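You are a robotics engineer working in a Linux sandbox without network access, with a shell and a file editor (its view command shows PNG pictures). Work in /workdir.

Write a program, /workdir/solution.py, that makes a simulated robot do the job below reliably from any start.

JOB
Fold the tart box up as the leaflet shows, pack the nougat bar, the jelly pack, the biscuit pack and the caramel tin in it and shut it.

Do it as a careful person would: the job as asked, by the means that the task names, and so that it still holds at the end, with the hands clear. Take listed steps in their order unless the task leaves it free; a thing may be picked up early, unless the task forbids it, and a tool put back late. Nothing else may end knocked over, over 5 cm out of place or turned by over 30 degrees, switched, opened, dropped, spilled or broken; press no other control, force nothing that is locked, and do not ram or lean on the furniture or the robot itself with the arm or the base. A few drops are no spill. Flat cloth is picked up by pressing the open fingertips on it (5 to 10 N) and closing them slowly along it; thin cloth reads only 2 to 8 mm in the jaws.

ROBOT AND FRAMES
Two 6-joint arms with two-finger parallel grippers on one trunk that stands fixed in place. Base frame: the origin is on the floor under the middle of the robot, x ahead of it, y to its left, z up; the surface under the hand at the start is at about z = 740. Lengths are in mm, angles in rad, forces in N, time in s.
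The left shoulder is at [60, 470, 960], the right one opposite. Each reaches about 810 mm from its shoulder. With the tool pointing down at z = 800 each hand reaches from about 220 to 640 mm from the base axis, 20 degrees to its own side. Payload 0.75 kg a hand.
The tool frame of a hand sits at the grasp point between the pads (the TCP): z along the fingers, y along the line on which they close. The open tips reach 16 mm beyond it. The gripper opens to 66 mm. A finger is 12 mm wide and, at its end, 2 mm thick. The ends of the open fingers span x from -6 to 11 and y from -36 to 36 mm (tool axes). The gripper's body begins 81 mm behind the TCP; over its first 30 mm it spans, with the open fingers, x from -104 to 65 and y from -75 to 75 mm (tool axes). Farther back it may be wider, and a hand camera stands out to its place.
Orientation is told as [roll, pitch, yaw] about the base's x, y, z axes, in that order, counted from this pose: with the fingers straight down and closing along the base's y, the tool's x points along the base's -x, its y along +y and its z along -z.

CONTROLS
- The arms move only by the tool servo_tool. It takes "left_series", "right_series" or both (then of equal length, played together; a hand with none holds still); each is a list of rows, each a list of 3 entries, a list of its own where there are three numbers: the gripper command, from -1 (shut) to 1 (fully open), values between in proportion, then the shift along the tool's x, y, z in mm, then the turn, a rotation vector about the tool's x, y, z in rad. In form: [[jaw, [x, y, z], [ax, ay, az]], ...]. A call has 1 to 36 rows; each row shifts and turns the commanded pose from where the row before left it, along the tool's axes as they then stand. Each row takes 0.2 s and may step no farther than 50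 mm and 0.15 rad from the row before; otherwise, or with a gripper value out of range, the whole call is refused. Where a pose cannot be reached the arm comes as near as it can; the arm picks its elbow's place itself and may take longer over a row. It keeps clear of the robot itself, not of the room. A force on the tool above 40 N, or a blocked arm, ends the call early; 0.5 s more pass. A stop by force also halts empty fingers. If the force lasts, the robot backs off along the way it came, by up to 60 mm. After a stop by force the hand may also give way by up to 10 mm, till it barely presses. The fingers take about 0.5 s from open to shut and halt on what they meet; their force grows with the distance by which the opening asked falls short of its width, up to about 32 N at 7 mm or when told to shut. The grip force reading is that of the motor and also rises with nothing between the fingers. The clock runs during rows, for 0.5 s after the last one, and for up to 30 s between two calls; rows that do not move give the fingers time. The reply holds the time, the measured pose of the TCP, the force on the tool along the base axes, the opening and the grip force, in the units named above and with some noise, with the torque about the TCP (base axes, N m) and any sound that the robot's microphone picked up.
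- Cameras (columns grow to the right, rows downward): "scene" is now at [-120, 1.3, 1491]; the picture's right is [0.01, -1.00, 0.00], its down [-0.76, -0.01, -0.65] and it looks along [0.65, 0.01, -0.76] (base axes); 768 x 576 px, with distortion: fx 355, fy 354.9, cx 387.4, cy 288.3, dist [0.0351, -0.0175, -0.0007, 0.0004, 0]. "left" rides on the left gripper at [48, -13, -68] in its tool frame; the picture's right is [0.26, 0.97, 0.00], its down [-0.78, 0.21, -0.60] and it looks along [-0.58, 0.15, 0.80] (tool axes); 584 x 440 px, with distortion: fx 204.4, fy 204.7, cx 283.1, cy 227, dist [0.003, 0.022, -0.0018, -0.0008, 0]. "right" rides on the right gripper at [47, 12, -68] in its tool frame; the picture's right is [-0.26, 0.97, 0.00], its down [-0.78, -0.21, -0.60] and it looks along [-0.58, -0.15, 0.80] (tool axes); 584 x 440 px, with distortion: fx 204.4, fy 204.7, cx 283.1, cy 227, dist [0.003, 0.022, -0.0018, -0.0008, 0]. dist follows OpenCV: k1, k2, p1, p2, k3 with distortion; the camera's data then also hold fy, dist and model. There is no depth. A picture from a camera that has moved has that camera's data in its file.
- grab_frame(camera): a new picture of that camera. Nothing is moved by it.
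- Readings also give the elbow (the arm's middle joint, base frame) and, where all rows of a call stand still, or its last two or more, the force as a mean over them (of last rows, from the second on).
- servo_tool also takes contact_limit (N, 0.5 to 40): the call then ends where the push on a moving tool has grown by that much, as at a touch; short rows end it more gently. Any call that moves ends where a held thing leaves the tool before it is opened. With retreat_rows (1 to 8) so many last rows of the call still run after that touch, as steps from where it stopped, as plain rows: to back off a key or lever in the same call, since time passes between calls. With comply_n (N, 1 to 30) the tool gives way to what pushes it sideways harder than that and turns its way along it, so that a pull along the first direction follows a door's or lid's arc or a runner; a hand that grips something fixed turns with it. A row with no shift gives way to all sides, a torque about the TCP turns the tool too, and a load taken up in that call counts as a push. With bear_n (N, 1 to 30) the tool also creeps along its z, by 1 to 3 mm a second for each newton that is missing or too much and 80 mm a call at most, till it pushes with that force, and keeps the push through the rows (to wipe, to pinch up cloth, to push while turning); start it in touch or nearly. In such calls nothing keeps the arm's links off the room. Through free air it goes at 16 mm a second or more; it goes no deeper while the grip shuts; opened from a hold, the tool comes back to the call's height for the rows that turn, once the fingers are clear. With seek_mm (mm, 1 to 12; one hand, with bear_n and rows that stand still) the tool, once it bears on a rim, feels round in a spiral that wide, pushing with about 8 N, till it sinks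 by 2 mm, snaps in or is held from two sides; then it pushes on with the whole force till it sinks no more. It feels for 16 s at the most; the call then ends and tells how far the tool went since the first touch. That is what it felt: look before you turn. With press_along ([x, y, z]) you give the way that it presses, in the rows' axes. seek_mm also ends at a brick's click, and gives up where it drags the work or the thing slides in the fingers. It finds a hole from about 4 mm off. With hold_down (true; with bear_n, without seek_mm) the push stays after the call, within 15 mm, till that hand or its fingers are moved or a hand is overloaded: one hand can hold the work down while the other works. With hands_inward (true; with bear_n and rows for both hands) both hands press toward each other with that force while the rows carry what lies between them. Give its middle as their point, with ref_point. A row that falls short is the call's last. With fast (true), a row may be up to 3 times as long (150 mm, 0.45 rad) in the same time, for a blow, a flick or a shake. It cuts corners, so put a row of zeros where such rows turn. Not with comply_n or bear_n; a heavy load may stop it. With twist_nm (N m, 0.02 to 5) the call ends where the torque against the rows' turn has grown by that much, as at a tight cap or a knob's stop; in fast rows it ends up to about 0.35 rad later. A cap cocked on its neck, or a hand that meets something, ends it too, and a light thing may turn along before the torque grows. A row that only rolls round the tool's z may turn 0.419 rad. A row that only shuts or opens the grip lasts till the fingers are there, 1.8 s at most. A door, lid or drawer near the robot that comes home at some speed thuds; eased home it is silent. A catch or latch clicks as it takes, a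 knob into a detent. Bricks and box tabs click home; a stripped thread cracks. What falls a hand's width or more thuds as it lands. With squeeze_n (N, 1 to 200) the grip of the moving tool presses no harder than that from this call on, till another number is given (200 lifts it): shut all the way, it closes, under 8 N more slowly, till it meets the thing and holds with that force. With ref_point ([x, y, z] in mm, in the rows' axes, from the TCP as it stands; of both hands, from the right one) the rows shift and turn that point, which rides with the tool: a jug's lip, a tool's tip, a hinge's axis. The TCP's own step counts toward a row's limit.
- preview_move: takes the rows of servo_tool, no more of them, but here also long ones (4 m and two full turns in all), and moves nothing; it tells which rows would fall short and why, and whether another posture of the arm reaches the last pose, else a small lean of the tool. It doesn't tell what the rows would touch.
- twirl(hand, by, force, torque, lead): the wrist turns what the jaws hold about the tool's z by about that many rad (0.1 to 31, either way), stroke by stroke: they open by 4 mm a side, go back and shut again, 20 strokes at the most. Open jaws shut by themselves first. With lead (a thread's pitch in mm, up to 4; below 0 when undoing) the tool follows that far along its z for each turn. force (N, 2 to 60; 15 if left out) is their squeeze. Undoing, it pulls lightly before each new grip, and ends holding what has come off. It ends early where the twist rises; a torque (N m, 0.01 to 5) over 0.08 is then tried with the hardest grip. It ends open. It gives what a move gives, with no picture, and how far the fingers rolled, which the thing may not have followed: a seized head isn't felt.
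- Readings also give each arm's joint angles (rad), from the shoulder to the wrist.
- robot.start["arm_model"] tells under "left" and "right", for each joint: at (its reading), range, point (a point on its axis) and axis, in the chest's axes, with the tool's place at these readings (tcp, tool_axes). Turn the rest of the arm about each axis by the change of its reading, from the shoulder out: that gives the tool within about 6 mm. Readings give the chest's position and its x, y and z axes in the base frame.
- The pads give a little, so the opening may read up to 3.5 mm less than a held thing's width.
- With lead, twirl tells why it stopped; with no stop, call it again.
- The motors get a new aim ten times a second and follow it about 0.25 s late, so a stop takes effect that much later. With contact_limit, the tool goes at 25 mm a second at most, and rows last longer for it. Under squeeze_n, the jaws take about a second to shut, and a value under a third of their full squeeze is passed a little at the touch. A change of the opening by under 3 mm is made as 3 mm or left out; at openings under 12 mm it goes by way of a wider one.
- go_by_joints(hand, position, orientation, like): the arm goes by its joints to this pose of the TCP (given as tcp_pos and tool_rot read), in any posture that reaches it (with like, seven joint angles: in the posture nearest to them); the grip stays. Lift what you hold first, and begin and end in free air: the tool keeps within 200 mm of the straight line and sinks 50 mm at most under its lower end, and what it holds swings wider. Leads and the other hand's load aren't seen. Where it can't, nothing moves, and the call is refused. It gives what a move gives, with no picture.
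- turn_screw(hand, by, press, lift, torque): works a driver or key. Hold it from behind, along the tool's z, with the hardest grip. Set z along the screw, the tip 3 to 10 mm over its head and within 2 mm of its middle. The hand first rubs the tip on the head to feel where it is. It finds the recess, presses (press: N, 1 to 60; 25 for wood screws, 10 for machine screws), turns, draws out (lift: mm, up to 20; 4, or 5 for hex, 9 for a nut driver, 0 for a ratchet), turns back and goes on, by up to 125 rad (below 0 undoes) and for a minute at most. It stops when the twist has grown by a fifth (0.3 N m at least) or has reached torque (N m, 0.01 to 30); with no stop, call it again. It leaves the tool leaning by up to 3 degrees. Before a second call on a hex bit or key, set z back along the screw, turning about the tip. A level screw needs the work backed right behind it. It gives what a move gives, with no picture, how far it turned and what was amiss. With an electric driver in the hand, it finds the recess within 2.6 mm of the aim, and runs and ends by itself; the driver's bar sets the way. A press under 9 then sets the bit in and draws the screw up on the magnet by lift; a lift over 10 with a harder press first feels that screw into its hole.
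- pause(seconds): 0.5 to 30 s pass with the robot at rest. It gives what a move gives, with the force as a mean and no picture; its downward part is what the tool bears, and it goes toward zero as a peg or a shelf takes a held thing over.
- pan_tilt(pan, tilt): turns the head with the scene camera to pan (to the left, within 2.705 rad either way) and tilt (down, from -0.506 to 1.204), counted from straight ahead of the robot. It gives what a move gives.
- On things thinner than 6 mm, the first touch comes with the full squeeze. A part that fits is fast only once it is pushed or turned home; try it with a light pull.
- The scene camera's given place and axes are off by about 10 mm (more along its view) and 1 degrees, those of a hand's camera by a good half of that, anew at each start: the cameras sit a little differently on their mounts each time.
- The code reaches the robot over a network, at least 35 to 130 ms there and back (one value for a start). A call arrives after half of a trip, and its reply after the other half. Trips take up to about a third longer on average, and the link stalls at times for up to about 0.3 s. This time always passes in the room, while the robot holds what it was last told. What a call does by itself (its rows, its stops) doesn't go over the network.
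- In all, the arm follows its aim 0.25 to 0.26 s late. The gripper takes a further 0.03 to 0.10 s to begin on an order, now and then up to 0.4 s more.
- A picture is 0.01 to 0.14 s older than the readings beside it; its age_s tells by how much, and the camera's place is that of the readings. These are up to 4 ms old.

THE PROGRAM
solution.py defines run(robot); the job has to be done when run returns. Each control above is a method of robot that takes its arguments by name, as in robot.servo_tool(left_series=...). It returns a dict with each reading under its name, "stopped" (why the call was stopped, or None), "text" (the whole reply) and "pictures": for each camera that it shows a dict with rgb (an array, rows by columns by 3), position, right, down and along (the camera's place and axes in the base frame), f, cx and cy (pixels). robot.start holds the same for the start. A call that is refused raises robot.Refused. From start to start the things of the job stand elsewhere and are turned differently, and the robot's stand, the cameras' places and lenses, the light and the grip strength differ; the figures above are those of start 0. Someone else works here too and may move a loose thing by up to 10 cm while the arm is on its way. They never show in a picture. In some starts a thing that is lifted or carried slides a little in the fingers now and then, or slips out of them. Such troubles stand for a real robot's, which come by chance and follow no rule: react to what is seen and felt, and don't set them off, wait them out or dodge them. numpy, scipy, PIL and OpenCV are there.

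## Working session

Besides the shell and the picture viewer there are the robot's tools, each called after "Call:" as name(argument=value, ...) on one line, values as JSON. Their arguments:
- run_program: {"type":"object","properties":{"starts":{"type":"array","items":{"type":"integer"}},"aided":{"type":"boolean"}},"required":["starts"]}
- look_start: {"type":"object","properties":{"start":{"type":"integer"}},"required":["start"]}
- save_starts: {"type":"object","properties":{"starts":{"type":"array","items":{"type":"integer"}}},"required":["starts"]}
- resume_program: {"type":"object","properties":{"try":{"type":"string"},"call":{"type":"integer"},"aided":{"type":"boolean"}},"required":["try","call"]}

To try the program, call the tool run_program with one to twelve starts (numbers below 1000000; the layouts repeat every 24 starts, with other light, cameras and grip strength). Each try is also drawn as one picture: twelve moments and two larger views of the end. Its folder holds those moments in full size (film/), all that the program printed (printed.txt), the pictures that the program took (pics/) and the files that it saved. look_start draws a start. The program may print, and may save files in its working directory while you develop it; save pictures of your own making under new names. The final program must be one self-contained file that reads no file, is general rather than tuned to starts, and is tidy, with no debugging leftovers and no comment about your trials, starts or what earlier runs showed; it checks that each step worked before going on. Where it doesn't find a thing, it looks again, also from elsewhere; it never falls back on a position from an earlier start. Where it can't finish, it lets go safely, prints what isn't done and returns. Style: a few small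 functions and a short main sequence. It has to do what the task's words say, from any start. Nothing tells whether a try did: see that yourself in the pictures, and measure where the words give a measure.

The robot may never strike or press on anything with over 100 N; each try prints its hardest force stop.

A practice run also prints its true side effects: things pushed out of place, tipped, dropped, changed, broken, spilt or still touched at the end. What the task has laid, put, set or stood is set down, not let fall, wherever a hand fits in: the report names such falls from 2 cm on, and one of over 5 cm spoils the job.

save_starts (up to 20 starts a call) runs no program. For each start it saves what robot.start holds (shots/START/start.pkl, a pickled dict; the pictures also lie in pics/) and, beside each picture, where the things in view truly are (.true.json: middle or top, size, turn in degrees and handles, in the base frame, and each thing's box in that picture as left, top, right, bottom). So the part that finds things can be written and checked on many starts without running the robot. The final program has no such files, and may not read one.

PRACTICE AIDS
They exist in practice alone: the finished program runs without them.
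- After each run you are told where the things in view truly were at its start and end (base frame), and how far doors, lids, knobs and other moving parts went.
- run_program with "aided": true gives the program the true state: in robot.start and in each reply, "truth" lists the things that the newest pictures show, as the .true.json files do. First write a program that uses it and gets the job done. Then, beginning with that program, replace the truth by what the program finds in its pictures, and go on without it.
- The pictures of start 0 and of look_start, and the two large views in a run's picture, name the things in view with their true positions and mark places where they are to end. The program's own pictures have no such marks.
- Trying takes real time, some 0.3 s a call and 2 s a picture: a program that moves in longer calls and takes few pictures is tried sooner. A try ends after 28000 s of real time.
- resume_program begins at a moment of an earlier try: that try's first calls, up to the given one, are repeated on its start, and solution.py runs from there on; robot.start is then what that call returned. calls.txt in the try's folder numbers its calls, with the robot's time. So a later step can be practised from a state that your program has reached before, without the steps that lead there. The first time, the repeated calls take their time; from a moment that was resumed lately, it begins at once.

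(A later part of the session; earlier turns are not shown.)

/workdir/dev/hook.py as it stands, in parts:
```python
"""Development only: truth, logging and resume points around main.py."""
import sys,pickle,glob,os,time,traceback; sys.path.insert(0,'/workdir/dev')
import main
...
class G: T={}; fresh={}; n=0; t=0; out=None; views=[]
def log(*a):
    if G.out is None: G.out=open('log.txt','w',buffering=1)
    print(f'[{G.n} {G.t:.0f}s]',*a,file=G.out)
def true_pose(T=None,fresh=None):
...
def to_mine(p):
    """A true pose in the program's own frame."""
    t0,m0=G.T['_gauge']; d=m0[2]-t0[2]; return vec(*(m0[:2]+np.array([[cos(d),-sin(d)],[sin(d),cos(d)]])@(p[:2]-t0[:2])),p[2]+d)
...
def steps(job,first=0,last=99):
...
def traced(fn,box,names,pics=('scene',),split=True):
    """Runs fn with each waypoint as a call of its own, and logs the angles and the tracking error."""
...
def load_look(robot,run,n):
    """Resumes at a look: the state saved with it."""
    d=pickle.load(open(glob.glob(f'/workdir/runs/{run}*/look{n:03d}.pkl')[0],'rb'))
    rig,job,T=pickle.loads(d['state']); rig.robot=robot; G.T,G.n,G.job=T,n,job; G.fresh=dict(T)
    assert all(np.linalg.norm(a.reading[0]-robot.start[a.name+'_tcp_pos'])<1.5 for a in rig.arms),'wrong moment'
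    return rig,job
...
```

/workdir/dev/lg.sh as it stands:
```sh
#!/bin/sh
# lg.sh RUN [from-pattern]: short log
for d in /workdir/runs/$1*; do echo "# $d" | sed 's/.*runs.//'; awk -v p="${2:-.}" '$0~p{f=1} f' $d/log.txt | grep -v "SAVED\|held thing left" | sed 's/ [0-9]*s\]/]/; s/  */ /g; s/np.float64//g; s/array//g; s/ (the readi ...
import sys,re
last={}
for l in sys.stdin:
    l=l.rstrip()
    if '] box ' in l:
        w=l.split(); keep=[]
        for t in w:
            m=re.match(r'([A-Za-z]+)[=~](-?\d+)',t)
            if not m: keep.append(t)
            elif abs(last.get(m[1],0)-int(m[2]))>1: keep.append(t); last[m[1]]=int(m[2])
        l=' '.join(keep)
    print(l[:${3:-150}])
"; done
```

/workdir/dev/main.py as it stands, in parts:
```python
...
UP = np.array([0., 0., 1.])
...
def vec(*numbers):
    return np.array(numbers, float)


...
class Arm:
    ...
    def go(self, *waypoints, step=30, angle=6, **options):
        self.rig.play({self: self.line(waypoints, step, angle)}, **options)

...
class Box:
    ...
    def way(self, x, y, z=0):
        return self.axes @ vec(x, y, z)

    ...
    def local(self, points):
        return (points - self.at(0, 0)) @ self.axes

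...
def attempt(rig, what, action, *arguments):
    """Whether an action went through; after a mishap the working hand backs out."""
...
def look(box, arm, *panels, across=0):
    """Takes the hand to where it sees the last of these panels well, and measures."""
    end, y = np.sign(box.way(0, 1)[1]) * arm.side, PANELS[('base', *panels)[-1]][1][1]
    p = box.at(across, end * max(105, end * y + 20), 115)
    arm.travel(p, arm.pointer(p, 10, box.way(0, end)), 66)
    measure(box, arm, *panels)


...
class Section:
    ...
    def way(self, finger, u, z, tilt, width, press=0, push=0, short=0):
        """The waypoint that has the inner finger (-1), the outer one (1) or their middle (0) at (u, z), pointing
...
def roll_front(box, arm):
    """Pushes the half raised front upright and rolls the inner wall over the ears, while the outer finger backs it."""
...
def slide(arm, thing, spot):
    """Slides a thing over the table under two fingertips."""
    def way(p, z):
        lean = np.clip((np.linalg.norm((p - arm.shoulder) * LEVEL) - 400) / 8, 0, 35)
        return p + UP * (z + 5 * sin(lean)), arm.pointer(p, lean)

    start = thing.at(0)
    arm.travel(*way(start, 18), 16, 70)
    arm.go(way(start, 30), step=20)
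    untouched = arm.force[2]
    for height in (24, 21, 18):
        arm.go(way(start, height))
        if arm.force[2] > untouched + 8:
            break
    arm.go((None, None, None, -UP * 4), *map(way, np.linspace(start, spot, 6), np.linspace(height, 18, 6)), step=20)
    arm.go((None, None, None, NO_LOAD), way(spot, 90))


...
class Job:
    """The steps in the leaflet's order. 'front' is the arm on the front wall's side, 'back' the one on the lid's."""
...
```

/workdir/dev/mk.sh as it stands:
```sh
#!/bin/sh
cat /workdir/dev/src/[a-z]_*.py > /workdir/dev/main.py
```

```bash
cd /workdir; cat > /tmp/e3.py <<'E'
import sys; sys.path.insert(0,'/workdir/dev'); from ed import *
sub('h_pack','''    for height in (24, 21, 18):
        arm.go(way(start, height))
        if arm.force[2] > untouched + 8:
            break
    arm.go((None, None, None, -UP * 4), *map(way, np.linspace(start, spot, 6), np.linspace(height, 18, 6)), step=20)
''','''    for height, touch in ((24, 8), (21, 8), (18, 4), (16, 4), (14, 4)):
        arm.go(way(start, height))
        if arm.force[2] > untouched + touch:
            break
    heights = np.linspace(height, min(height, 18), 6)
    arm.go((None, None, None, -UP * 4), *map(way, np.linspace(start, spot, 6), heights), step=20)
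''')
E
python3 /tmp/e3.py; sh dev/mk.sh; cp dev/main.py dev/versions/v3.py
cat > solution.py <<'E'
import sys; sys.path.insert(0,'/workdir/dev')
from hook import *
def run(robot): steps(Job(robot),0,7)
E
python3 -c "import solution"
```

```text
(no output)
```

Call:
run_program(starts=[100,103,110,112,127,132,141,142], aided=true)

```text
start 100: the program ran to its end; ended at 1380 s after 689 calls; force stops 0; side effects: none; picture: runs/145_start100/film.png
truly, at the start (base frame, mm): tart box middle [409.0, -28.0, 741.0], turned 17.0 degrees; nougat bar middle [403.0, 474.0, 749.0], turned 122.0 degrees; tart box inside top [408.0, -26.0, 743.0], turned 17.0 degrees; jelly pack middle [504.0, 400.0, 749.0], turned -31.0 degrees; biscuit pack middle [449.0, -349.0, 749.0], turned 43.0 degrees; caramel tin middle [296.0, -332.0, 749.0], turned -113.0 degrees; tart box lid middle [341.0, 191.0, 741.0], turned to 0.0 degrees (shut 90.0, open 0.0); tart box right lid wing middle [437.0, 225.0, 741.0], turned to 0.0 degrees (shut 90.0, open 0.0); tart box back wall middle [374.0, 84.0, 741.0], turned to -0.0 degrees (shut 90.0, open 0.0); tart box right back ear middle [481.0, 117.0, 741.0], turned to 0.0 degrees (shut 90.0, open 0.0); tart box lid flap middle [309.0, 294.0, 741.0], turned to 0.0 degrees (shut 90.0, open 0.0); tart box left lid wing middle [243.0, 165.0, 741.0], turned to 0.0 degrees (shut 90.0, open 0.0); tart box left back ear middle [267.0, 51.0, 741.0], turned to 0.0 degrees (shut 90.0, open 0.0); tart box right side middle [516.0, 6.0, 741.0], turned to 0.0 degrees (shut 90.0, open 0.0); tart box left side middle [301.0, -61.0, 741.0], turned to 0.0 degrees (shut 90.0, open 0.0); tart box left front ear middle [336.0, -173.0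, 741.0], turned to -0.0 degrees (shut 90.0, open 0.0)
truly, at the end (base frame, mm): tart box middle [400.0, -85.0, 741.0], turned 2.0 degrees; nougat bar middle [415.0, -45.0, 752.0], turned 91.0 degrees; tart box inside top [400.0, -84.0, 743.0], turned 2.0 degrees; jelly pack middle [359.0, -44.0, 752.0], turned -88.0 degrees; biscuit pack middle [365.0, -125.0, 752.0], turned 92.0 degrees; caramel tin middle [437.0, -132.0, 752.0], turned -52.0 degrees; tart box left front ear middle [345.0, -175.0, 767.0], turned to 89.6 degrees (shut 90.0, open 0.0); tart box wall top middle [402.0, -174.0, 793.0], turned to 86.3 degrees (shut 90.0, open 0.0); tart box front wall middle [402.0, -177.0, 767.0], turned to 89.4 degrees (shut 90.0, open 0.0); tart box inner wall middle [402.0, -170.0, 768.0], turned to 92.9 degrees (shut 90.0, open 0.0); tart box lid flap middle [402.0, -166.0, 765.0], turned to 85.7 degrees (shut 90.0, open 0.0)
truly, parts that move: tart box lid turns from 90 (shut) to 0 (open) degrees: 0 at the start, 0 to 94.2 on the way, 94.2 at the end; tart box right lid wing turns from 90 (shut) to 0 (open) degrees: 0 at the start, -0.1 to 151.3 on the way, 89.3 at the end; tart box back wall turns from 90 (shut) to 0 (open) degrees: -0 at the start, -0.7 to 90.5 on the way, 87.5 at the end; tart box right back ear turns from 90 (shut) to 0 (open) degrees: 0 at the start, -74.7 to 158.9 on the way, 89.5 at the end; tart box lid flap turns from 90 (shut) to 0 (open) degrees: 0 at the start, 0 to 148.8 on the way, 85.7 at the end; tart box left lid wing turns from 90 (shut) to 0 (open) degrees: 0 at the start, 0 to 152.9 on the way, 90.5 at the end; tart box left back ear turns from 90 (shut) to 0 (open) degrees: 0 at the start, -34.3 to 150.5 on the way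, 89.4 at the end; tart box right side turns from 90 (shut) to 0 (open) degrees: 0 at the start, 0 to 159.7 on the way, 89.6 at the end

start 103: the program ran to its end; ended at 1179 s after 577 calls; force stops 0; side effects: none; picture: runs/145_start103/film.png
truly, at the start (base frame, mm): tart box middle [447.0, -69.0, 741.0], turned 164.0 degrees; nougat bar middle [514.0, 347.0, 749.0], turned -58.0 degrees; tart box inside top [446.0, -70.0, 743.0], turned 164.0 degrees; jelly pack middle [620.0, 321.0, 749.0], turned -109.0 degrees; biscuit pack middle [566.0, -494.0, 749.0], turned -79.0 degrees; caramel tin middle [367.0, -515.0, 749.0], turned 131.0 degrees; tart box right front ear middle [372.0, 76.0, 741.0], turned to -0.0 degrees (shut 90.0, open 0.0); tart box right side middle [339.0, -37.0, 741.0], turned to -0.0 degrees (shut 90.0, open 0.0); tart box front wall middle [480.0, 44.0, 741.0], turned to -0.0 degrees (shut 90.0, open 0.0); tart box wall top middle [488.0, 72.0, 741.0], turned to -0.0 degrees (shut 90.0, open 0.0); tart box inner wall middle [496.0, 99.0, 741.0], turned to -0.0 degrees (shut 90.0, open 0.0); tart box right back ear middle [307.0, -149.0, 741.0], turned to 0.0 degrees (shut 90.0, open 0.0); tart box left front ear middle [587.0, 13.0, 741.0], turned to -0.0 degrees (shut 90.0, open 0.0); tart box right lid wing middle [284.0, -263.0, 741.0], turned to 0.0 degrees (shut 90.0, open 0.0); tart box back wall middle [414.0, -181.0, 741.0], turned to -0.0 degrees (shut 90.0, open 0.0); tart box left side middle [555.0, -100.0, 741.0], turned to 0.0 degrees (shut 90.0, open 0.0)
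truly, at the end (base frame, mm): tart box middle [398.0, 78.0, 741.0], turned -178.0 degrees; nougat bar middle [413.0, 109.0, 752.0], turned -89.0 degrees; tart box inside top [398.0, 77.0, 743.0], turned -178.0 degrees; jelly pack middle [358.0, 104.0, 752.0], turned 91.0 degrees; biscuit pack middle [360.0, 34.0, 752.0], turned 91.0 degrees; caramel tin middle [436.0, 28.0, 752.0], turned -133.0 degrees; tart box lid flap middle [409.0, -243.0, 762.0], turned to 74.3 degrees (shut 90.0, open 0.0); tart box wall top middle [395.0, 167.0, 793.0], turned to 81.2 degrees (shut 90.0, open 0.0); tart box front wall middle [395.0, 170.0, 767.0], turned to 89.5 degrees (shut 90.0, open 0.0); tart box inner wall middle [395.0, 163.0, 768.0], turned to 97.9 degrees (shut 90.0, open 0.0); tart box right lid wing middle [324.0, -157.0, 761.0], turned to 90.9 degrees (shut 90.0, open 0.0); tart box lid middle [406.0, -151.0, 742.0], turned to -0.0 degrees (shut 90.0, open 0.0)
truly, parts that move: tart box right front ear turns from 90 (shut) to 0 (open) degrees: -0 at the start, -44.2 to 148.9 on the way, 89.9 at the end; tart box right side turns from 90 (shut) to 0 (open) degrees: -0 at the start, -0 to 150.6 on the way, 88.7 at the end; tart box front wall turns from 90 (shut) to 0 (open) degrees: -0 at the start, -0.1 to 90.5 on the way, 89.5 at the end; tart box wall top turns from 90 (shut) to 0 (open) degrees: -0 at the start, -0 to 96.5 on the way, 81.2 at the end; tart box inner wall turns from 90 (shut) to 0 (open) degrees: -0 at the start, -0 to 112 on the way, 97.9 at the end; tart box right back ear turns from 90 (shut) to 0 (open) degrees: 0 at the start, -44.2 to 157.2 on the way, 92.9 at the end; tart box left front ear turns from 90 (shut) to 0 (open) degrees: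 -0 at the start, -71.4 to 150 on the way, 89.6 at the end; tart box right lid wing turns from 90 (shut) to 0 (open) degrees: 0 at the start, 0 to 152.8 on the way, 90.9 at the end
FAILED 6 Failed('gave up')

start 110: the program ran to its end; ended at 1266 s after 603 calls; force stops 0; side effects: none; picture: runs/145_start110/film.png
truly, at the start (base frame, mm): tart box middle [488.0, 29.0, 741.0], turned 162.0 degrees; nougat bar middle [406.0, 351.0, 749.0], turned 85.0 degrees; tart box inside top [488.0, 28.0, 743.0], turned 162.0 degrees; jelly pack middle [526.0, 427.0, 749.0], turned -123.0 degrees; biscuit pack middle [336.0, -389.0, 749.0], turned 98.0 degrees; caramel tin middle [503.0, -398.0, 749.0], turned 138.0 degrees; tart box right front ear middle [417.0, 175.0, 741.0], turned to -0.0 degrees (shut 90.0, open 0.0); tart box right lid wing middle [321.0, -162.0, 741.0], turned to 0.0 degrees (shut 90.0, open 0.0); tart box right back ear middle [346.0, -48.0, 742.0], turned to 0.0 degrees (shut 90.0, open 0.0); tart box wall top middle [532.0, 168.0, 741.0], turned to 0.0 degrees (shut 90.0, open 0.0); tart box lid middle [419.0, -189.0, 741.0], turned to 0.0 degrees (shut 90.0, open 0.0); tart box front wall middle [524.0, 141.0, 741.0], turned to 0.0 degrees (shut 90.0, open 0.0); tart box inner wall middle [541.0, 196.0, 741.0], turned to 0.0 degrees (shut 90.0, open 0.0); tart box right side middle [381.0, 63.0, 741.0], turned to -0.0 degrees (shut 90.0, open 0.0); tart box back wall middle [453.0, -83.0, 741.0], turned to -0.0 degrees (shut 90.0, open 0.0); tart box lid flap middle [386.0, -292.0, 741.0], turned to 0.0 degrees (shut 90.0, open 0.0)
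truly, at the end (base frame, mm): tart box wall top middle [414.0, 168.0, 793.0], turned to 80.0 degrees (shut 90.0, open 0.0); tart box front wall middle [414.0, 171.0, 767.0], turned to 89.5 degrees (shut 90.0, open 0.0); tart box inner wall middle [414.0, 164.0, 769.0], turned to 99.1 degrees (shut 90.0, open 0.0); tart box lid flap middle [413.0, 160.0, 766.0], turned to 85.7 degrees (shut 90.0, open 0.0)
truly, parts that move: tart box right front ear turns from 90 (shut) to 0 (open) degrees: -0 at the start, -35.7 to 145.4 on the way, 89.6 at the end; tart box right lid wing turns from 90 (shut) to 0 (open) degrees: 0 at the start, 0 to 153.1 on the way, 90.4 at the end; tart box right back ear turns from 90 (shut) to 0 (open) degrees: 0 at the start, -35.6 to 154.1 on the way, 89.7 at the end; tart box wall top turns from 90 (shut) to 0 (open) degrees: 0 at the start, 0 to 97.4 on the way, 80 at the end; tart box lid turns from 90 (shut) to 0 (open) degrees: 0 at the start, -1.1 to 94.1 on the way, 94.1 at the end; tart box front wall turns from 90 (shut) to 0 (open) degrees: 0 at the start, -0.1 to 90.6 on the way, 89.5 at the end; tart box inner wall turns from 90 (shut) to 0 (open) degrees: 0 at the start, 0 to 111.3 on the way, 99.1 at the end; tart box right side turns from 90 (shut) to 0 (open) degrees: -0 at the start, -0 to 148.6 on the way, 89.6 at the end

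start 112: the program ran to its end; ended at 1294 s after 562 calls; force stops 3, the hardest at 45 N; side effects: tart box is still touched; picture: runs/145_start112/film.png
truly, at the start (base frame, mm): tart box middle [389.0, 23.0, 741.0], turned 153.0 degrees; nougat bar middle [311.0, 297.0, 749.0], turned -179.0 degrees; tart box inside top [388.0, 21.0, 743.0], turned 153.0 degrees; jelly pack middle [449.0, 378.0, 749.0], turned 36.0 degrees; biscuit pack middle [497.0, -487.0, 749.0], turned 60.0 degrees; caramel tin middle [501.0, -366.0, 749.0], turned -164.0 degrees; tart box back wall middle [336.0, -82.0, 741.0], turned to -0.0 degrees (shut 90.0, open 0.0); tart box lid middle [285.0, -182.0, 741.0], turned to 0.0 degrees (shut 90.0, open 0.0); tart box left back ear middle [436.0, -132.0, 741.0], turned to 0.0 degrees (shut 90.0, open 0.0); tart box left lid wing middle [374.0, -231.0, 741.0], turned to 0.0 degrees (shut 90.0, open 0.0); tart box right front ear middle [342.0, 178.0, 741.0], turned to -0.0 degrees (shut 90.0, open 0.0); tart box right lid wing middle [193.0, -139.0, 741.0], turned to 0.0 degrees (shut 90.0, open 0.0); tart box right back ear middle [236.0, -31.0, 741.0], turned to 0.0 degrees (shut 90.0, open 0.0); tart box right side middle [289.0, 74.0, 741.0], turned to 0.0 degrees (shut 90.0, open 0.0); tart box front wall middle [442.0, 127.0, 741.0], turned to -0.0 degrees (shut 90.0, open 0.0); tart box lid flap middle [236.0, -277.0, 741.0], turned to 0.0 degrees (shut 90.0, open 0.0)
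truly, at the end (base frame, mm): tart box middle [406.0, 77.0, 741.0], turned -178.0 degrees; nougat bar middle [363.0, 435.0, 749.0], turned -151.0 degrees; tart box inside top [406.0, 75.0, 743.0], turned -178.0 degrees; jelly pack middle [449.0, 378.0, 749.0], turned 36.0 degrees; biscuit pack middle [497.0, -487.0, 749.0], turned 60.0 degrees; caramel tin middle [365.0, -478.0, 749.0], turned -179.0 degrees; tart box left back ear middle [467.0, -8.0, 767.0], turned to 92.8 degrees (shut 90.0, open 0.0); tart box right back ear middle [351.0, -14.0, 767.0], turned to 88.1 degrees (shut 90.0, open 0.0); tart box back wall middle [410.0, -40.0, 742.0], turned to 0.1 degrees (shut 90.0, open 0.0); tart box inner wall middle [403.0, 176.0, 797.0], turned to 72.8 degrees (shut 90.0, open 0.0); tart box wall top middle [402.0, 200.0, 785.0], turned to 36.3 degrees (shut 90.0, open 0.0); tart box left side middle [493.0, 80.0, 767.0], turned to 89.7 degrees (shut 90.0, open 0.0); tart box right side middle [319.0, 74.0, 767.0], turned to 89.3 degrees (shut 90.0, open 0.0); tart box front wall middle [402.0, 184.0, 762.0], turned to 52.2 degrees (shut 90.0, open 0.0); tart box left front ear middle [460.0, 167.0, 767.0], turned to 89.4 degrees (shut 90.0, open 0.0); tart box right front ear middle [345.0, 164.0, 767.0], turned to 87.8 degrees (shut 90.0, open 0.0)
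truly, parts that move: tart box back wall turns from 90 (shut) to 0 (open) degrees: -0 at the start, -0 to 0.1 on the way, 0.1 at the end; tart box lid turns from 90 (shut) to 0 (open) degrees: 0 at the start, 0 to 0.3 on the way, 0 at the end; tart box left back ear turns from 90 (shut) to 0 (open) degrees: 0 at the start, -74.6 to 157 on the way, 92.8 at the end; tart box left lid wing turns from 90 (shut) to 0 (open) degrees: 0 at the start, 0 to 0.1 on the way, 0.1 at the end; tart box right front ear turns from 90 (shut) to 0 (open) degrees: -0 at the start, -39.4 to 148.2 on the way, 87.8 at the end; tart box right lid wing turns from 90 (shut) to 0 (open) degrees: 0 at the start, 0 to 0.2 on the way, 0.1 at the end; tart box right back ear turns from 90 (shut) to 0 (open) degrees: 0 at the start, -39.3 to 149.4 on the way, 88.1 at the end; tart box right side turns from 90 (shut) to 0 (open) degrees: 0 at the start, 0 to 149.5 on the way, 89.3 at the end
FAILED 4 Failed('gave up')

start 127: the program ran to its end; ended at 1223 s after 593 calls; force stops 0; side effects: none; picture: runs/145_start127/film.png
truly, at the start (base frame, mm): tart box middle [447.0, -69.0, 741.0], turned 164.0 degrees; nougat bar middle [514.0, 347.0, 749.0], turned -58.0 degrees; tart box inside top [446.0, -70.0, 743.0], turned 164.0 degrees; jelly pack middle [620.0, 321.0, 749.0], turned -109.0 degrees; biscuit pack middle [566.0, -494.0, 749.0], turned -79.0 degrees; caramel tin middle [367.0, -515.0, 749.0], turned 131.0 degrees; tart box right front ear middle [372.0, 76.0, 741.0], turned to -0.0 degrees (shut 90.0, open 0.0); tart box lid middle [383.0, -289.0, 741.0], turned to 0.0 degrees (shut 90.0, open 0.0); tart box back wall middle [414.0, -181.0,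 741.0], turned to -0.0 degrees (shut 90.0, open 0.0); tart box right lid wing middle [284.0, -263.0, 741.0], turned to 0.0 degrees (shut 90.0, open 0.0); tart box right side middle [339.0, -37.0, 741.0], turned to -0.0 degrees (shut 90.0, open 0.0); tart box wall top middle [488.0, 72.0, 741.0], turned to -0.0 degrees (shut 90.0, open 0.0); tart box front wall middle [480.0, 44.0, 741.0], turned to -0.0 degrees (shut 90.0, open 0.0); tart box inner wall middle [496.0, 99.0, 741.0], turned to -0.0 degrees (shut 90.0, open 0.0); tart box right back ear middle [307.0, -149.0, 741.0], turned to 0.0 degrees (shut 90.0, open 0.0); tart box left lid wing middle [480.0, -321.0, 741.0], turned to 0.0 degrees (shut 90.0, open 0.0)
truly, at the end (base frame, mm): tart box wall top middle [401.0, 174.0, 793.0], turned to 80.8 degrees (shut 90.0, open 0.0); tart box front wall middle [401.0, 177.0, 767.0], turned to 89.5 degrees (shut 90.0, open 0.0); tart box inner wall middle [401.0, 170.0, 768.0], turned to 98.3 degrees (shut 90.0, open 0.0); tart box lid flap middle [401.0, 166.0, 765.0], turned to 85.9 degrees (shut 90.0, open 0.0)
truly, parts that move: tart box right front ear turns from 90 (shut) to 0 (open) degrees: -0 at the start, -34.5 to 144.4 on the way, 89.6 at the end; tart box lid turns from 90 (shut) to 0 (open) degrees: 0 at the start, -0.7 to 94 on the way, 94 at the end; tart box back wall turns from 90 (shut) to 0 (open) degrees: -0 at the start, -1.1 to 90.5 on the way, 87.5 at the end; tart box right lid wing turns from 90 (shut) to 0 (open) degrees: 0 at the start, 0 to 157 on the way, 93.1 at the end; tart box right side turns from 90 (shut) to 0 (open) degrees: -0 at the start, -0 to 148.3 on the way, 89.6 at the end; tart box wall top turns from 90 (shut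) to 0 (open) degrees: -0 at the start, -0 to 96.9 on the way, 80.8 at the end; tart box front wall turns from 90 (shut) to 0 (open) degrees: -0 at the start, -0.1 to 90.6 on the way, 89.5 at the end; tart box inner wall turns from 90 (shut) to 0 (open) degrees: -0 at the start, -0 to 109.9 on the way, 98.3 at the end

start 132: the program ran to its end; ended at 1293 s after 628 calls; force stops 0; side effects: none; picture: runs/145_start132/film.png
truly, at the start (base frame, mm): tart box middle [474.0, 25.0, 741.0], turned -168.0 degrees; nougat bar middle [396.0, 262.0, 749.0], turned -151.0 degrees; tart box inside top [474.0, 23.0, 743.0], turned -168.0 degrees; jelly pack middle [547.0, 360.0, 749.0], turned 169.0 degrees; biscuit pack middle [669.0, -408.0, 749.0], turned -169.0 degrees; caramel tin middle [523.0, -454.0, 749.0], turned 134.0 degrees; tart box right front ear middle [340.0, 117.0, 741.0], turned to -0.0 degrees (shut 90.0, open 0.0); tart box front wall middle [450.0, 140.0, 741.0], turned to -0.0 degrees (shut 90.0, open 0.0); tart box wall top middle [444.0, 168.0, 741.0], turned to -0.0 degrees (shut 90.0, open 0.0); tart box right side middle [364.0, 2.0, 741.0], turned to 0.0 degrees (shut 90.0, open 0.0); tart box inner wall middle [438.0, 196.0, 741.0], turned to 0.0 degrees (shut 90.0, open 0.0); tart box right back ear middle [388.0, -112.0, 741.0], turned to 0.0 degrees (shut 90.0, open 0.0); tart box right lid wing middle [422.0, -224.0, 741.0], turned to 0.0 degrees (shut 90.0, open 0.0); tart box back wall middle [498.0, -90.0, 741.0], turned to -0.0 degrees (shut 90.0, open 0.0); tart box left front ear middle [559.0, 163.0, 741.0], turned to -0.0 degrees (shut 90.0, open 0.0); tart box lid middle [521.0, -199.0, 741.0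], turned to 0.0 degrees (shut 90.0, open 0.0)
truly, at the end (base frame, mm): tart box wall top middle [408.0, 162.0, 792.0], turned to 92.2 degrees (shut 90.0, open 0.0); tart box front wall middle [408.0, 165.0, 767.0], turned to 89.5 degrees (shut 90.0, open 0.0); tart box inner wall middle [408.0, 158.0, 767.0], turned to 87.0 degrees (shut 90.0, open 0.0); tart box lid flap middle [408.0, 154.0, 765.0], turned to 85.2 degrees (shut 90.0, open 0.0)
truly, parts that move: tart box right front ear turns from 90 (shut) to 0 (open) degrees: -0 at the start, -46.8 to 148.2 on the way, 89.6 at the end; tart box front wall turns from 90 (shut) to 0 (open) degrees: -0 at the start, -0.1 to 90.5 on the way, 89.5 at the end; tart box wall top turns from 90 (shut) to 0 (open) degrees: -0 at the start, -0 to 95.4 on the way, 92.2 at the end; tart box right side turns from 90 (shut) to 0 (open) degrees: 0 at the start, 0 to 151.3 on the way, 89.6 at the end; tart box inner wall turns from 90 (shut) to 0 (open) degrees: 0 at the start, 0 to 111.1 on the way, 87 at the end; tart box right back ear turns from 90 (shut) to 0 (open) degrees: 0 at the start, -46.7 to 151.9 on the way, 89.4 at the end; tart box right lid wing turns from 90 (shut) to 0 (open) degrees: 0 at the start, 0 to 152.9 on the way, 90.6 at the end; tart box back wall turns from 90 (shut) to 0 (open) degrees: -0 at the start, -0.1 to 90.5 on the way, 87.6 at the end

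start 141: the program ran to its end; ended at 1238 s after 595 calls; force stops 0; side effects: none; picture: runs/145_start141/film.png
truly, at the start (base frame, mm): tart box middle [459.0, 6.0, 741.0], turned -170.0 degrees; nougat bar middle [436.0, 375.0, 749.0], turned -77.0 degrees; tart box inside top [459.0, 4.0, 743.0], turned -170.0 degrees; jelly pack middle [598.0, 345.0, 749.0], turned -168.0 degrees; biscuit pack middle [491.0, -494.0, 749.0], turned -168.0 degrees; caramel tin middle [323.0, -387.0, 749.0], turned 152.0 degrees; tart box right front ear middle [328.0, 102.0, 741.0], turned to -0.0 degrees (shut 90.0, open 0.0); tart box front wall middle [439.0, 121.0, 741.0], turned to -0.0 degrees (shut 90.0, open 0.0); tart box right lid wing middle [398.0, -241.0, 741.0], turned to 0.0 degrees (shut 90.0, open 0.0); tart box wall top middle [434.0, 150.0, 741.0], turned to -0.0 degrees (shut 90.0, open 0.0); tart box right side middle [348.0, -13.0, 741.0], turned to 0.0 degrees (shut 90.0, open 0.0); tart box inner wall middle [429.0, 178.0, 741.0], turned to 0.0 degrees (shut 90.0, open 0.0); tart box right back ear middle [368.0, -128.0, 741.0], turned to 0.0 degrees (shut 90.0, open 0.0); tart box lid middle [498.0, -220.0, 741.0], turned to 0.0 degrees (shut 90.0, open 0.0); tart box back wall middle [479.0, -110.0, 741.0], turned to -0.0 degrees (shut 90.0, open 0.0); tart box left front ear middle [549.0, 141.0, 741.0], turned to -0.0 degrees (shut 90.0, open 0.0)
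truly, at the end (base frame, mm): tart box wall top middle [415.0, 160.0, 793.0], turned to 88.0 degrees (shut 90.0, open 0.0); tart box front wall middle [415.0, 163.0, 767.0], turned to 89.4 degrees (shut 90.0, open 0.0); tart box inner wall middle [415.0, 156.0, 768.0], turned to 91.1 degrees (shut 90.0, open 0.0); tart box lid flap middle [416.0, 152.0, 768.0], turned to 86.4 degrees (shut 90.0, open 0.0)
truly, parts that move: tart box right front ear turns from 90 (shut) to 0 (open) degrees: -0 at the start, -43 to 147.3 on the way, 89.6 at the end; tart box front wall turns from 90 (shut) to 0 (open) degrees: -0 at the start, -0.1 to 90.5 on the way, 89.4 at the end; tart box right lid wing turns from 90 (shut) to 0 (open) degrees: 0 at the start, 0 to 151.6 on the way, 89.5 at the end; tart box wall top turns from 90 (shut) to 0 (open) degrees: -0 at the start, -0 to 97.4 on the way, 88 at the end; tart box right side turns from 90 (shut) to 0 (open) degrees: 0 at the start, 0 to 150.3 on the way, 89.6 at the end; tart box inner wall turns from 90 (shut) to 0 (open) degrees: 0 at the start, 0 to 111.9 on the way, 91.1 at the end; tart box right back ear turns from 90 (shut) to 0 (open) degrees: 0 at the start, -43 to 153.5 on the way, 90.1 at the end; tart box lid turns from 90 (shut) to 0 (open) degrees: 0 at the start, -1.2 to 94 on the way, 93.4 at the end

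start 142: the program ran to its end; ended at 1412 s after 675 calls; force stops 0; side effects: none; picture: runs/145_start142/film.png
truly, at the start (base frame, mm): tart box middle [443.0, 106.0, 741.0], turned 155.0 degrees; nougat bar middle [430.0, 373.0, 749.0], turned 167.0 degrees; tart box inside top [442.0, 104.0, 743.0], turned 155.0 degrees; jelly pack middle [609.0, 369.0, 749.0], turned -142.0 degrees; biscuit pack middle [474.0, -460.0, 749.0], turned 1.0 degrees; caramel tin middle [524.0, -278.0, 749.0], turned -152.0 degrees; tart box right side middle [341.0, 153.0, 741.0], turned to 0.0 degrees (shut 90.0, open 0.0); tart box lid middle [346.0, -102.0, 741.0], turned to 0.0 degrees (shut 90.0, open 0.0); tart box lid flap middle [301.0, -199.0, 741.0], turned to 0.0 degrees (shut 90.0, open 0.0); tart box right front ear middle [391.0, 260.0, 741.0], turned to -0.0 degrees (shut 90.0, open 0.0); tart box right lid wing middle [252.0, -62.0, 741.0], turned to 0.0 degrees (shut 90.0, open 0.0); tart box left lid wing middle [437.0, -148.0, 741.0], turned to 0.0 degrees (shut 90.0, open 0.0); tart box right back ear middle [292.0, 47.0, 741.0], turned to 0.0 degrees (shut 90.0, open 0.0); tart box back wall middle [393.0, 0.0, 741.0], turned to -0.0 degrees (shut 90.0, open 0.0); tart box front wall middle [492.0, 212.0, 741.0], turned to -0.0 degrees (shut 90.0, open 0.0); tart box left back ear middle [495.0, -47.0, 741.0], turned to 0.0 degrees (shut 90.0, open 0.0)
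truly, at the end (base frame, mm): tart box wall top middle [412.0, 173.0, 792.0], turned to 91.8 degrees (shut 90.0, open 0.0); tart box front wall middle [412.0, 176.0, 767.0], turned to 89.4 degrees (shut 90.0, open 0.0); tart box inner wall middle [412.0, 169.0, 767.0], turned to 87.4 degrees (shut 90.0, open 0.0); tart box lid flap middle [412.0, 165.0, 765.0], turned to 85.2 degrees (shut 90.0, open 0.0)
truly, parts that move: tart box right side turns from 90 (shut) to 0 (open) degrees: 0 at the start, 0 to 149.7 on the way, 89.7 at the end; tart box lid turns from 90 (shut) to 0 (open) degrees: 0 at the start, -0.1 to 94.6 on the way, 94.5 at the end; tart box lid flap turns from 90 (shut) to 0 (open) degrees: 0 at the start, -0.1 to 120.9 on the way, 85.2 at the end; tart box right front ear turns from 90 (shut) to 0 (open) degrees: -0 at the start, -40 to 148.8 on the way, 89.6 at the end; tart box right lid wing turns from 90 (shut) to 0 (open) degrees: 0 at the start, 0 to 155.1 on the way, 91.9 at the end; tart box left lid wing turns from 90 (shut) to 0 (open) degrees: 0 at the start, 0 to 159.5 on the way, 93.9 at the end; tart box right back ear turns from 90 (shut) to 0 (open) degrees: 0 at the start, -40 to 153.5 on the way, 89.5 at the end; tart box back wall turns from 90 (shut) to 0 (open) degrees: -0 at the start, -0.2 to 90.5 on the way, 87.7 at the end
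```

```bash
cd /workdir; sh dev/lg.sh 145_start112 "roll_the_front" 190 | grep -v "find\|grip\| e [lr]" | head -70
```

```text
145_start112
[331] == roll_the_front_wall
[336] see 421 80 268
[338] pin -22.0 [ 8. 10. 23.] [ 4. -0. 0.]
[341] see 421 82 268 ns78 fs77
[347] stroke 0 p0 w59/g5 w54/g9 w53/g6
[354] see 420 81 268 fw33 iw10
[363] see 420 80 269 ns88 fs88
[372] see 419 80 269 fw50 iw61(66)
[381] see 419 80 269 fw51 iw62(69)
[390] see 420 79 269 fw51 iw62(70)
[399] see 421 79 269 fw51 iw62(71)
[408] see 421 79 269 fw51 iw62(71)
[417] see 421 79 269 fw51 iw61(72)
[426] see 422 79 269 fw51 iw61(72)
[435] see 422 79 269 fw51 iw61(72)
[444] see 421 79 269 fw51 iw62(72)
[453] see 421 79 269 fw49(52) wt46(36) iw63(72)
[453] PRINT While trying to roll_the_front_wall: 10 tries to roll the front wall over were not enough.
[458] see 419 79 269 iw63(72)
[460] pin -22.0 [ 4. 6. 23.] [ 4. -2. 0.]
[463] see 420 79 269 wt47(36) iw63(72) ns88 fs89
[472] see 420 79 269 wt47(36) ns88 fs89
[481] see 421 79 269 fw51 iw62(72)
[490] see 420 79 270 fw51 wt46(36) iw63(72)
[499] see 420 79 270 fw51 wt46(36) iw63(72)
[508] see 420 79 270 fw51 wt46(36) iw63(72)
[517] see 419 79 270 fw51 wt46(36) iw63(72)
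[526] see 419 79 270 fw51 iw62(72)
[535] see 419 79 271 fw51 iw62(73)
[544] see 417 79 271 fw51 iw62(73)
[553] see 416 80 272 fw51 iw62(73)
[562] see 415 80 272 fw51 iw62(73)
[562] PRINT While trying to roll_the_front_wall: 10 tries to roll the front wall over were not enough.
[562] FAILED Failed('gave up') []
```

```bash
cd /workdir; sed -n '/== pack_the/,$p' runs/145_start103/log.txt | cut -c1-200 | head -90
```

```text
[456 939s] == pack_the_things
[462 954s] find jelly pack left 0.78 [492.  527.5  96. ] true (array([492. , 528.2, -85.9]), 749.0, 0)
[466 965s] grip jelly pack 44.8 2.2
[468 974s] grip jelly pack 44.8 3.1
[469 976s] grip jelly pack 45.1 2.9
[472 980s] find jelly pack left 0.87 [362.9 106.3  92. ] true (array([361.9, 106.9,  91.1]), 752.0, 0)
[474 984s] see 403 81 273   
[477 988s] find nougat bar left 0.85 [497.  393.5 128. ] true (array([495.3, 392.2, -53.9]), 749.0, 0)
[481 994s] grip nougat bar 27.4 4.9
[483 998s] grip nougat bar 27.4 5.2
[484 999s] grip nougat bar 27.4 4.8
[487 1003s] find nougat bar left 0.86 [418.8 111.8  92. ] true (array([416.9, 112.1, -87.9]), 752.0, 0)
[489 1006s] see 402 81 273 E -1 -1 1.0  
[492 1010s] find biscuit pack right 0.80 [ 457.5 -542.    96. ] true (array([ 458.3, -539.9,  -85.9]), 749.0, 0)
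[496 1017s] grip biscuit pack 47.0 4.2
[498 1026s] grip biscuit pack 47.0 3.6
[499 1028s] grip biscuit pack 47.0 3.6
[502 1031s] find biscuit pack right 0.89 [359.9  41.5  92. ] true (array([361.1,  36.9,  91.1]), 752.0, 0)
[504 1036s] see 398 79 272 E -1 -2 1.0  
[507 1039s] find caramel tin right 0.72 [ 373.  -514.5    0. ] true (array([ 370.3, -513. ,  131.1]), 749.0, 0)
[511 1046s] grip caramel tin 50.1 2.9
[513 1052s] grip caramel tin 50.1 2.7
[514 1053s] grip caramel tin 50.1 3.3
[517 1057s] find caramel tin right 0.13 None true (array([ 438.1,   30.1, -132.9]), 752.0, 0)
[519 1062s] see 400 79 272   
[520 1062s] find caramel tin scene 0.19 None true (array([ 438.1,   30.1, -132.9]), 752.0, 0)
[523 1071s] find caramel tin left 0.17 None true (array([ 438.1,   30.1, -132.9]), 752.0, 0)
[526 1080s] find caramel tin right 0.14 None true (array([ 438.1,   30.1, -132.9]), 752.0, 0)
[529 1085s] find caramel tin left 0.17 None true (array([ 438.1,   30.1, -132.9]), 752.0, 0)
[532 1090s] find caramel tin right 0.20 None true (array([ 438.1,   30.1, -132.9]), 752.0, 0)
[535 1096s] find caramel tin left 0.08 None true (array([ 438.1,   30.1, -132.9]), 752.0, 0)
[538 1101s] find caramel tin right 0.00 None true (array([ 438.1,   30.1, -132.9]), 752.0, 0)
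[538 1101s] PRINT While trying to pack the caramel tin: the caramel tin was not found.
[539 1101s] see 400 79 272   
[540 1101s] find caramel tin scene 0.19 None true (array([ 438.1,   30.1, -132.9]), 752.0, 0)
[543 1110s] find caramel tin left 0.19 None true (array([ 438.1,   30.1, -132.9]), 752.0, 0)
[546 1119s] find caramel tin right 0.12 None true (array([ 438.1,   30.1, -132.9]), 752.0, 0)
[549 1124s] find caramel tin left 0.16 None true (array([ 438.1,   30.1, -132.9]), 752.0, 0)
[552 1130s] find caramel tin right 0.19 None true (array([ 438.1,   30.1, -132.9]), 752.0, 0)
[555 1135s] find caramel tin left 0.08 None true (array([ 438.1,   30.1, -132.9]), 752.0, 0)
[558 1140s] find caramel tin right 0.00 None true (array([ 438.1,   30.1, -132.9]), 752.0, 0)
[558 1140s] PRINT While trying to pack_the_things: the caramel tin was not found.
[559 1140s] find caramel tin scene 0.19 None true (array([ 438.1,   30.1, -132.9]), 752.0, 0)
[562 1149s] find caramel tin left 0.18 None true (array([ 438.1,   30.1, -132.9]), 752.0, 0)
[565 1158s] find caramel tin right 0.12 None true (array([ 438.1,   30.1, -132.9]), 752.0, 0)
[568 1163s] find caramel tin left 0.17 None true (array([ 438.1,   30.1, -132.9]), 752.0, 0)
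[571 1168s] find caramel tin right 0.20 None true (array([ 438.1,   30.1, -132.9]), 752.0, 0)
[574 1174s] find caramel tin left 0.08 None true (array([ 438.1,   30.1, -132.9]), 752.0, 0)
[577 1179s] find caramel tin right 0.00 None true (array([ 438.1,   30.1, -132.9]), 752.0, 0)
[577 1179s] PRINT While trying to pack_the_things: the caramel tin was not found.
[577 1179s] FAILED Failed('gave up') []
```

```bash
cd /workdir; sed -n '/\[354 /,/\[399 /p' runs/145_start112/log.txt | cut -c1-250; ls runs/145_start103/pics | tail -40 | tr '\n' ' '; cat dev/mont.py
```

```text
[354 723s] see 420 81 268   fw33 iw10
[363 742s] see 420 80 269   ns88 fs88
[372 769s] see 419 80 269   fw50 iw61(66)
[381 795s] see 419 80 269   fw51 iw62(69)
[390 821s] see 420 79 269   fw51 iw62(70)
[399 846s] see 421 79 269   fw51 iw62(71)
559_right.json 559_right.png 562_left.json 562_left.png 565_right.json 565_right.png 568_left.json 568_left.png 571_right.json 571_right.png 573_scene.json 573_scene.png 574_scene.json 574_scene.png 576_left.json 576_left.png 579_right.json 579_right.png 582_left.json 582_left.png 585_right.json 585_right.png 588_left.json 588_left.png 591_right.json 591_right.png 593_scene.json 593_scene.png 595_left.json 595_left.png 598_right.json 598_right.png 601_left.json 601_left.png 604_right.json 604_right.png 607_left.json 607_left.png 610_right.json 610_right.png import cv2,numpy as np,sys,glob,os
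# mont.py run cols scale [filter] [from] [to]
run,cols,sc=sys.argv[1],int(sys.argv[2]),float(sys.argv[3])
flt=sys.argv[4] if len(sys.argv)>4 else ''
lo=int(sys.argv[5]) if len(sys.argv)>5 else 1; hi=int(sys.argv[6]) if len(sys.argv)>6 else 99999
d=sorted(glob.glob(f'runs/{run}*'))[-1]
fs=sorted([f for f in glob.glob(d+'/pics/*.png') if any(k in os.path.basename(f) for k in flt.split(',')) and lo<=int(os.path.basename(f).split('_')[0])<=hi],key=lambda f:int(os.path.basename(f).split('_')[0]))
ims=[]
for f in fs:
    im=cv2.imread(f)
    if 'scene' in f:
        x0,y0,w=[int(v) for v in os.environ.get('CROP','192,144,384').split(',')]
        im=cv2.resize(im[y0:y0+w*3//4,x0:x0+w],(584,440),interpolation=cv2.INTER_CUBIC)
    else: im=cv2.rotate(im,cv2.ROTATE_180)
    im=cv2.resize(im,None,fx=sc,fy=sc,interpolation=cv2.INTER_AREA if sc<1 else cv2.INTER_CUBIC)
    cv2.putText(im,os.path.basename(f)[:-4],(5,18),0,0.6,(0,0,255),2); ims.append(im)
while len(ims)%cols: ims.append(ims[0]*0)
cv2.imwrite('view/a.png',np.vstack([np.hstack(ims[i:i+cols]) for i in range(0,len(ims),cols)]))
print(len(fs))
```

```bash
cd /workdir; ls runs/145_start103/pics | grep png | tail -32 | tr '\n' ' '; CROP=300,210,200 python3 dev/mont.py 145_start103 3 0.8 scene,left,right 530 560; sed -n 363,382p runs/145_start112/calls.txt; ls runs/145_start112/pics | grep png | awk -F_ '$1>360 && $1<410' | tr '\n' ' '
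```

```text
521_left.png 523_scene.png 524_scene.png 526_right.png 536_right.png 538_scene.png 539_scene.png 541_right.png 551_right.png 553_scene.png 554_scene.png 556_left.png 559_right.png 562_left.png 565_right.png 568_left.png 571_right.png 573_scene.png 574_scene.png 576_left.png 579_right.png 582_left.png 585_right.png 588_left.png 591_right.png 593_scene.png 595_left.png 598_right.png 601_left.png 604_right.png 607_left.png 610_right.png 9
363 742.8 s grab_frame
364 748.8 s servo_tool
365 753.2 s servo_tool
366 758.2 s servo_tool
367 760.2 s servo_tool
368 762.8 s servo_tool
369 765.7 s servo_tool
370 769.1 s servo_tool
371 769.2 s grab_frame
372 769.3 s grab_frame
373 775.9 s servo_tool
374 779.3 s servo_tool
375 784.1 s servo_tool
376 786.1 s servo_tool
377 788.7 s servo_tool
378 791.6 s servo_tool
379 795.0 s servo_tool
380 795.1 s grab_frame
381 795.2 s grab_frame
382 801.5 s servo_tool
366_scene.png 367_right.png 371_scene.png 372_right.png 376_scene.png 377_left.png 389_scene.png 390_left.png 398_scene.png 399_left.png 407_scene.png 408_left.png 
```

View /workdir/view/a.png

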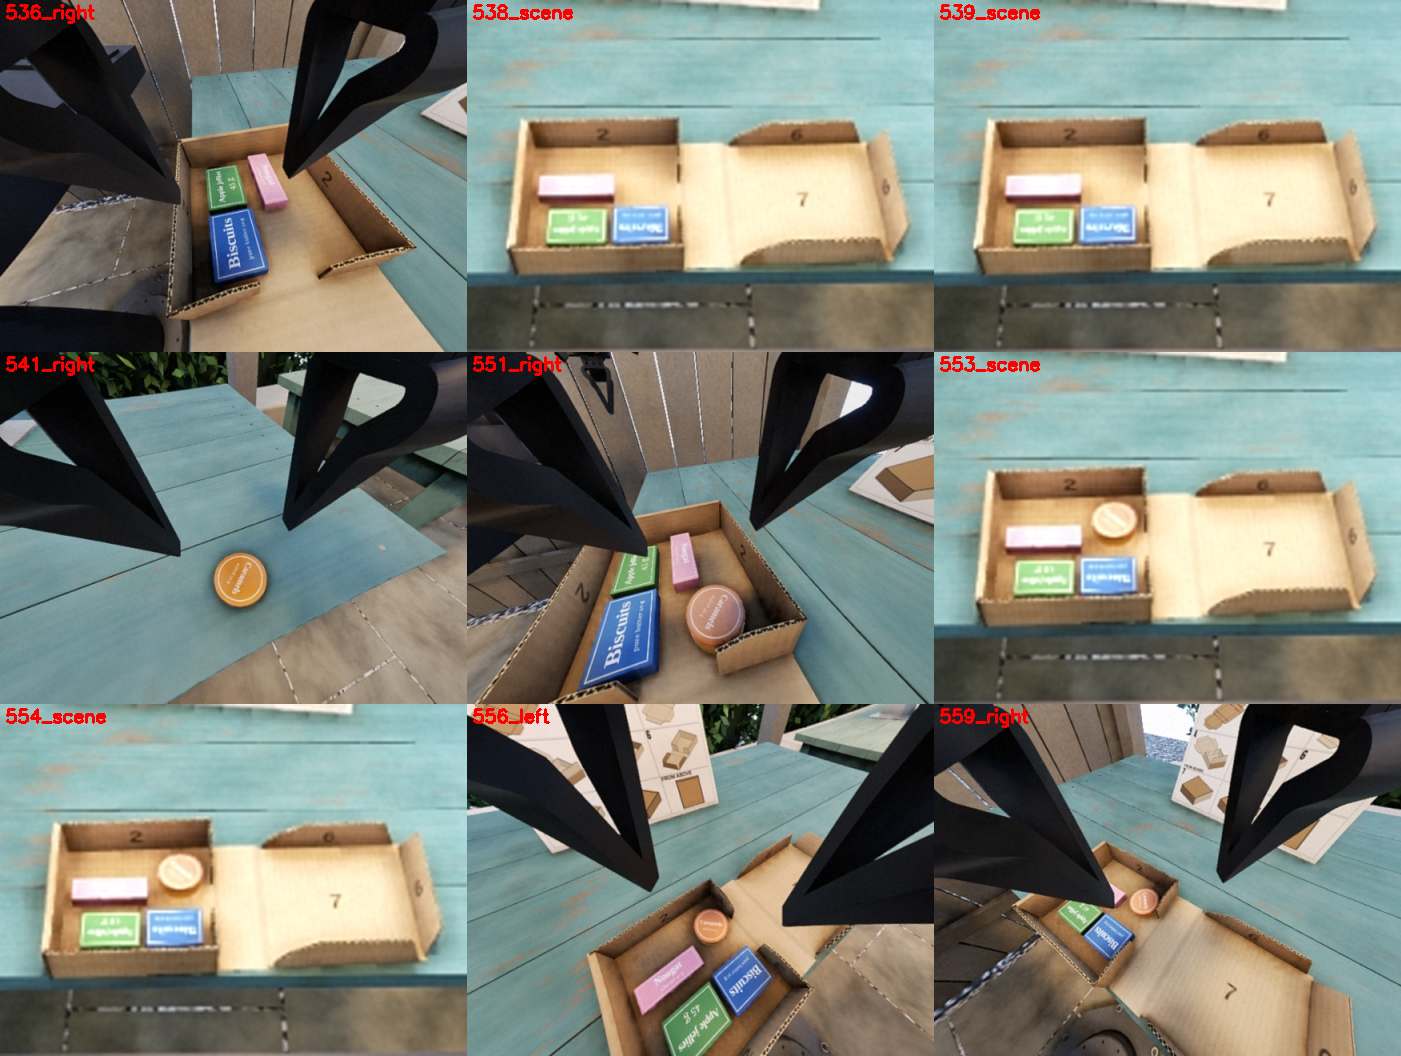

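```bash
cd /workdir; cat > solution.py <<'E'
import sys; sys.path.insert(0,'/workdir/dev')
from hook import *
def run(robot):
    rig,job=load_look(robot,'145_start112',363)
    box,front,back=job.box,job.front,job.back
    log('true box',box.local(vec(*G.T['tart box']['centre'])), box.pose, to_mine(true_pose()), front.errors, back.errors)
    attempt(rig,'t',lambda:traced(lambda:roll_front(box,front),box,['front wall','wall top','inner wall','near front ear','far front ear','near side','far side'],pics=('scene','own'),split=True))
    look(box,front,'inner wall','front wall'); log(rig.clicks)
E
python3 -c "import solution"
```

```text
(no output)
```

Call:
resume_program(try="145_start112", call=363, aided=true)

```text
start 112: the program ran to its end; ended at 797 s after 95 calls; force stops 3, the hardest at 45 N; side effects: tart box is still touched; tart box left back ear is still touched; picture: runs/146_start112/film.png
truly, at the start (base frame, mm): tart box middle [389.0, 23.0, 741.0], turned 153.0 degrees; nougat bar middle [311.0, 297.0, 749.0], turned -179.0 degrees; tart box inside top [388.0, 21.0, 743.0], turned 153.0 degrees; jelly pack middle [449.0, 378.0, 749.0], turned 36.0 degrees; biscuit pack middle [497.0, -487.0, 749.0], turned 60.0 degrees; caramel tin middle [501.0, -366.0, 749.0], turned -164.0 degrees; tart box back wall middle [336.0, -82.0, 741.0], turned to -0.0 degrees (shut 90.0, open 0.0); tart box lid middle [285.0, -182.0, 741.0], turned to 0.0 degrees (shut 90.0, open 0.0); tart box left back ear middle [436.0, -132.0, 741.0], turned to 0.0 degrees (shut 90.0, open 0.0); tart box left lid wing middle [374.0, -231.0, 741.0], turned to 0.0 degrees (shut 90.0, open 0.0); tart box right front ear middle [342.0, 178.0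, 741.0], turned to -0.0 degrees (shut 90.0, open 0.0); tart box right lid wing middle [193.0, -139.0, 741.0], turned to 0.0 degrees (shut 90.0, open 0.0); tart box right back ear middle [236.0, -31.0, 741.0], turned to 0.0 degrees (shut 90.0, open 0.0); tart box right side middle [289.0, 74.0, 741.0], turned to 0.0 degrees (shut 90.0, open 0.0); tart box front wall middle [442.0, 127.0, 741.0], turned to -0.0 degrees (shut 90.0, open 0.0); tart box lid flap middle [236.0, -277.0, 741.0], turned to 0.0 degrees (shut 90.0, open 0.0)
truly, at the end (base frame, mm): tart box middle [410.0, 77.0, 741.0], turned 179.0 degrees; nougat bar middle [363.0, 435.0, 749.0], turned -151.0 degrees; tart box inside top [410.0, 76.0, 743.0], turned 179.0 degrees; jelly pack middle [449.0, 378.0, 749.0], turned 36.0 degrees; biscuit pack middle [497.0, -487.0, 749.0], turned 60.0 degrees; caramel tin middle [365.0, -478.0, 749.0], turned -179.0 degrees; tart box left back ear middle [467.0, -11.0, 768.0], turned to 93.0 degrees (shut 90.0, open 0.0); tart box inner wall middle [412.0, 177.0, 798.0], turned to 65.4 degrees (shut 90.0, open 0.0); tart box back wall middle [407.0, -40.0, 742.0], turned to 0.0 degrees (shut 90.0, open 0.0); tart box right back ear middle [350.0, -10.0, 767.0], turned to 88.4 degrees (shut 90.0, open 0.0); tart box wall top middle [412.0, 200.0, 785.0], turned to 39.7 degrees (shut 90.0, open 0.0); tart box left side middle [497.0, 76.0, 767.0], turned to 88.2 degrees (shut 90.0, open 0.0); tart box right side middle [323.0, 79.0, 767.0], turned to 89.1 degrees (shut 90.0, open 0.0); tart box front wall middle [412.0, 185.0, 762.0], turned to 51.9 degrees (shut 90.0, open 0.0); tart box left front ear middle [469.0, 165.0, 768.0], turned to 88.5 degrees (shut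 90.0, open 0.0); tart box right front ear middle [354.0, 168.0, 767.0], turned to 87.8 degrees (shut 90.0, open 0.0)
truly, parts that move: tart box back wall turns from 90 (shut) to 0 (open) degrees: -0 at the start, -0 to 0.1 on the way, 0 at the end; tart box lid turns from 90 (shut) to 0 (open) degrees: 0 at the start, 0 to 0.3 on the way, -0 at the end; tart box left back ear turns from 90 (shut) to 0 (open) degrees: 0 at the start, -74.6 to 157 on the way, 93 at the end; tart box left lid wing turns from 90 (shut) to 0 (open) degrees: 0 at the start, 0 to 0.1 on the way, 0.1 at the end; tart box right front ear turns from 90 (shut) to 0 (open) degrees: -0 at the start, -39.4 to 148.2 on the way, 87.8 at the end; tart box right lid wing turns from 90 (shut) to 0 (open) degrees: 0 at the start, 0 to 0.2 on the way, 0.1 at the end; tart box right back ear turns from 90 (shut) to 0 (open) degrees: 0 at the start, -39.3 to 149.4 on the way, 88.4 at the end; tart box right side turns from 90 (shut) to 0 (open) degrees: 0 at the start, 0 to 149.5 on the way, 89.1 at the end
```

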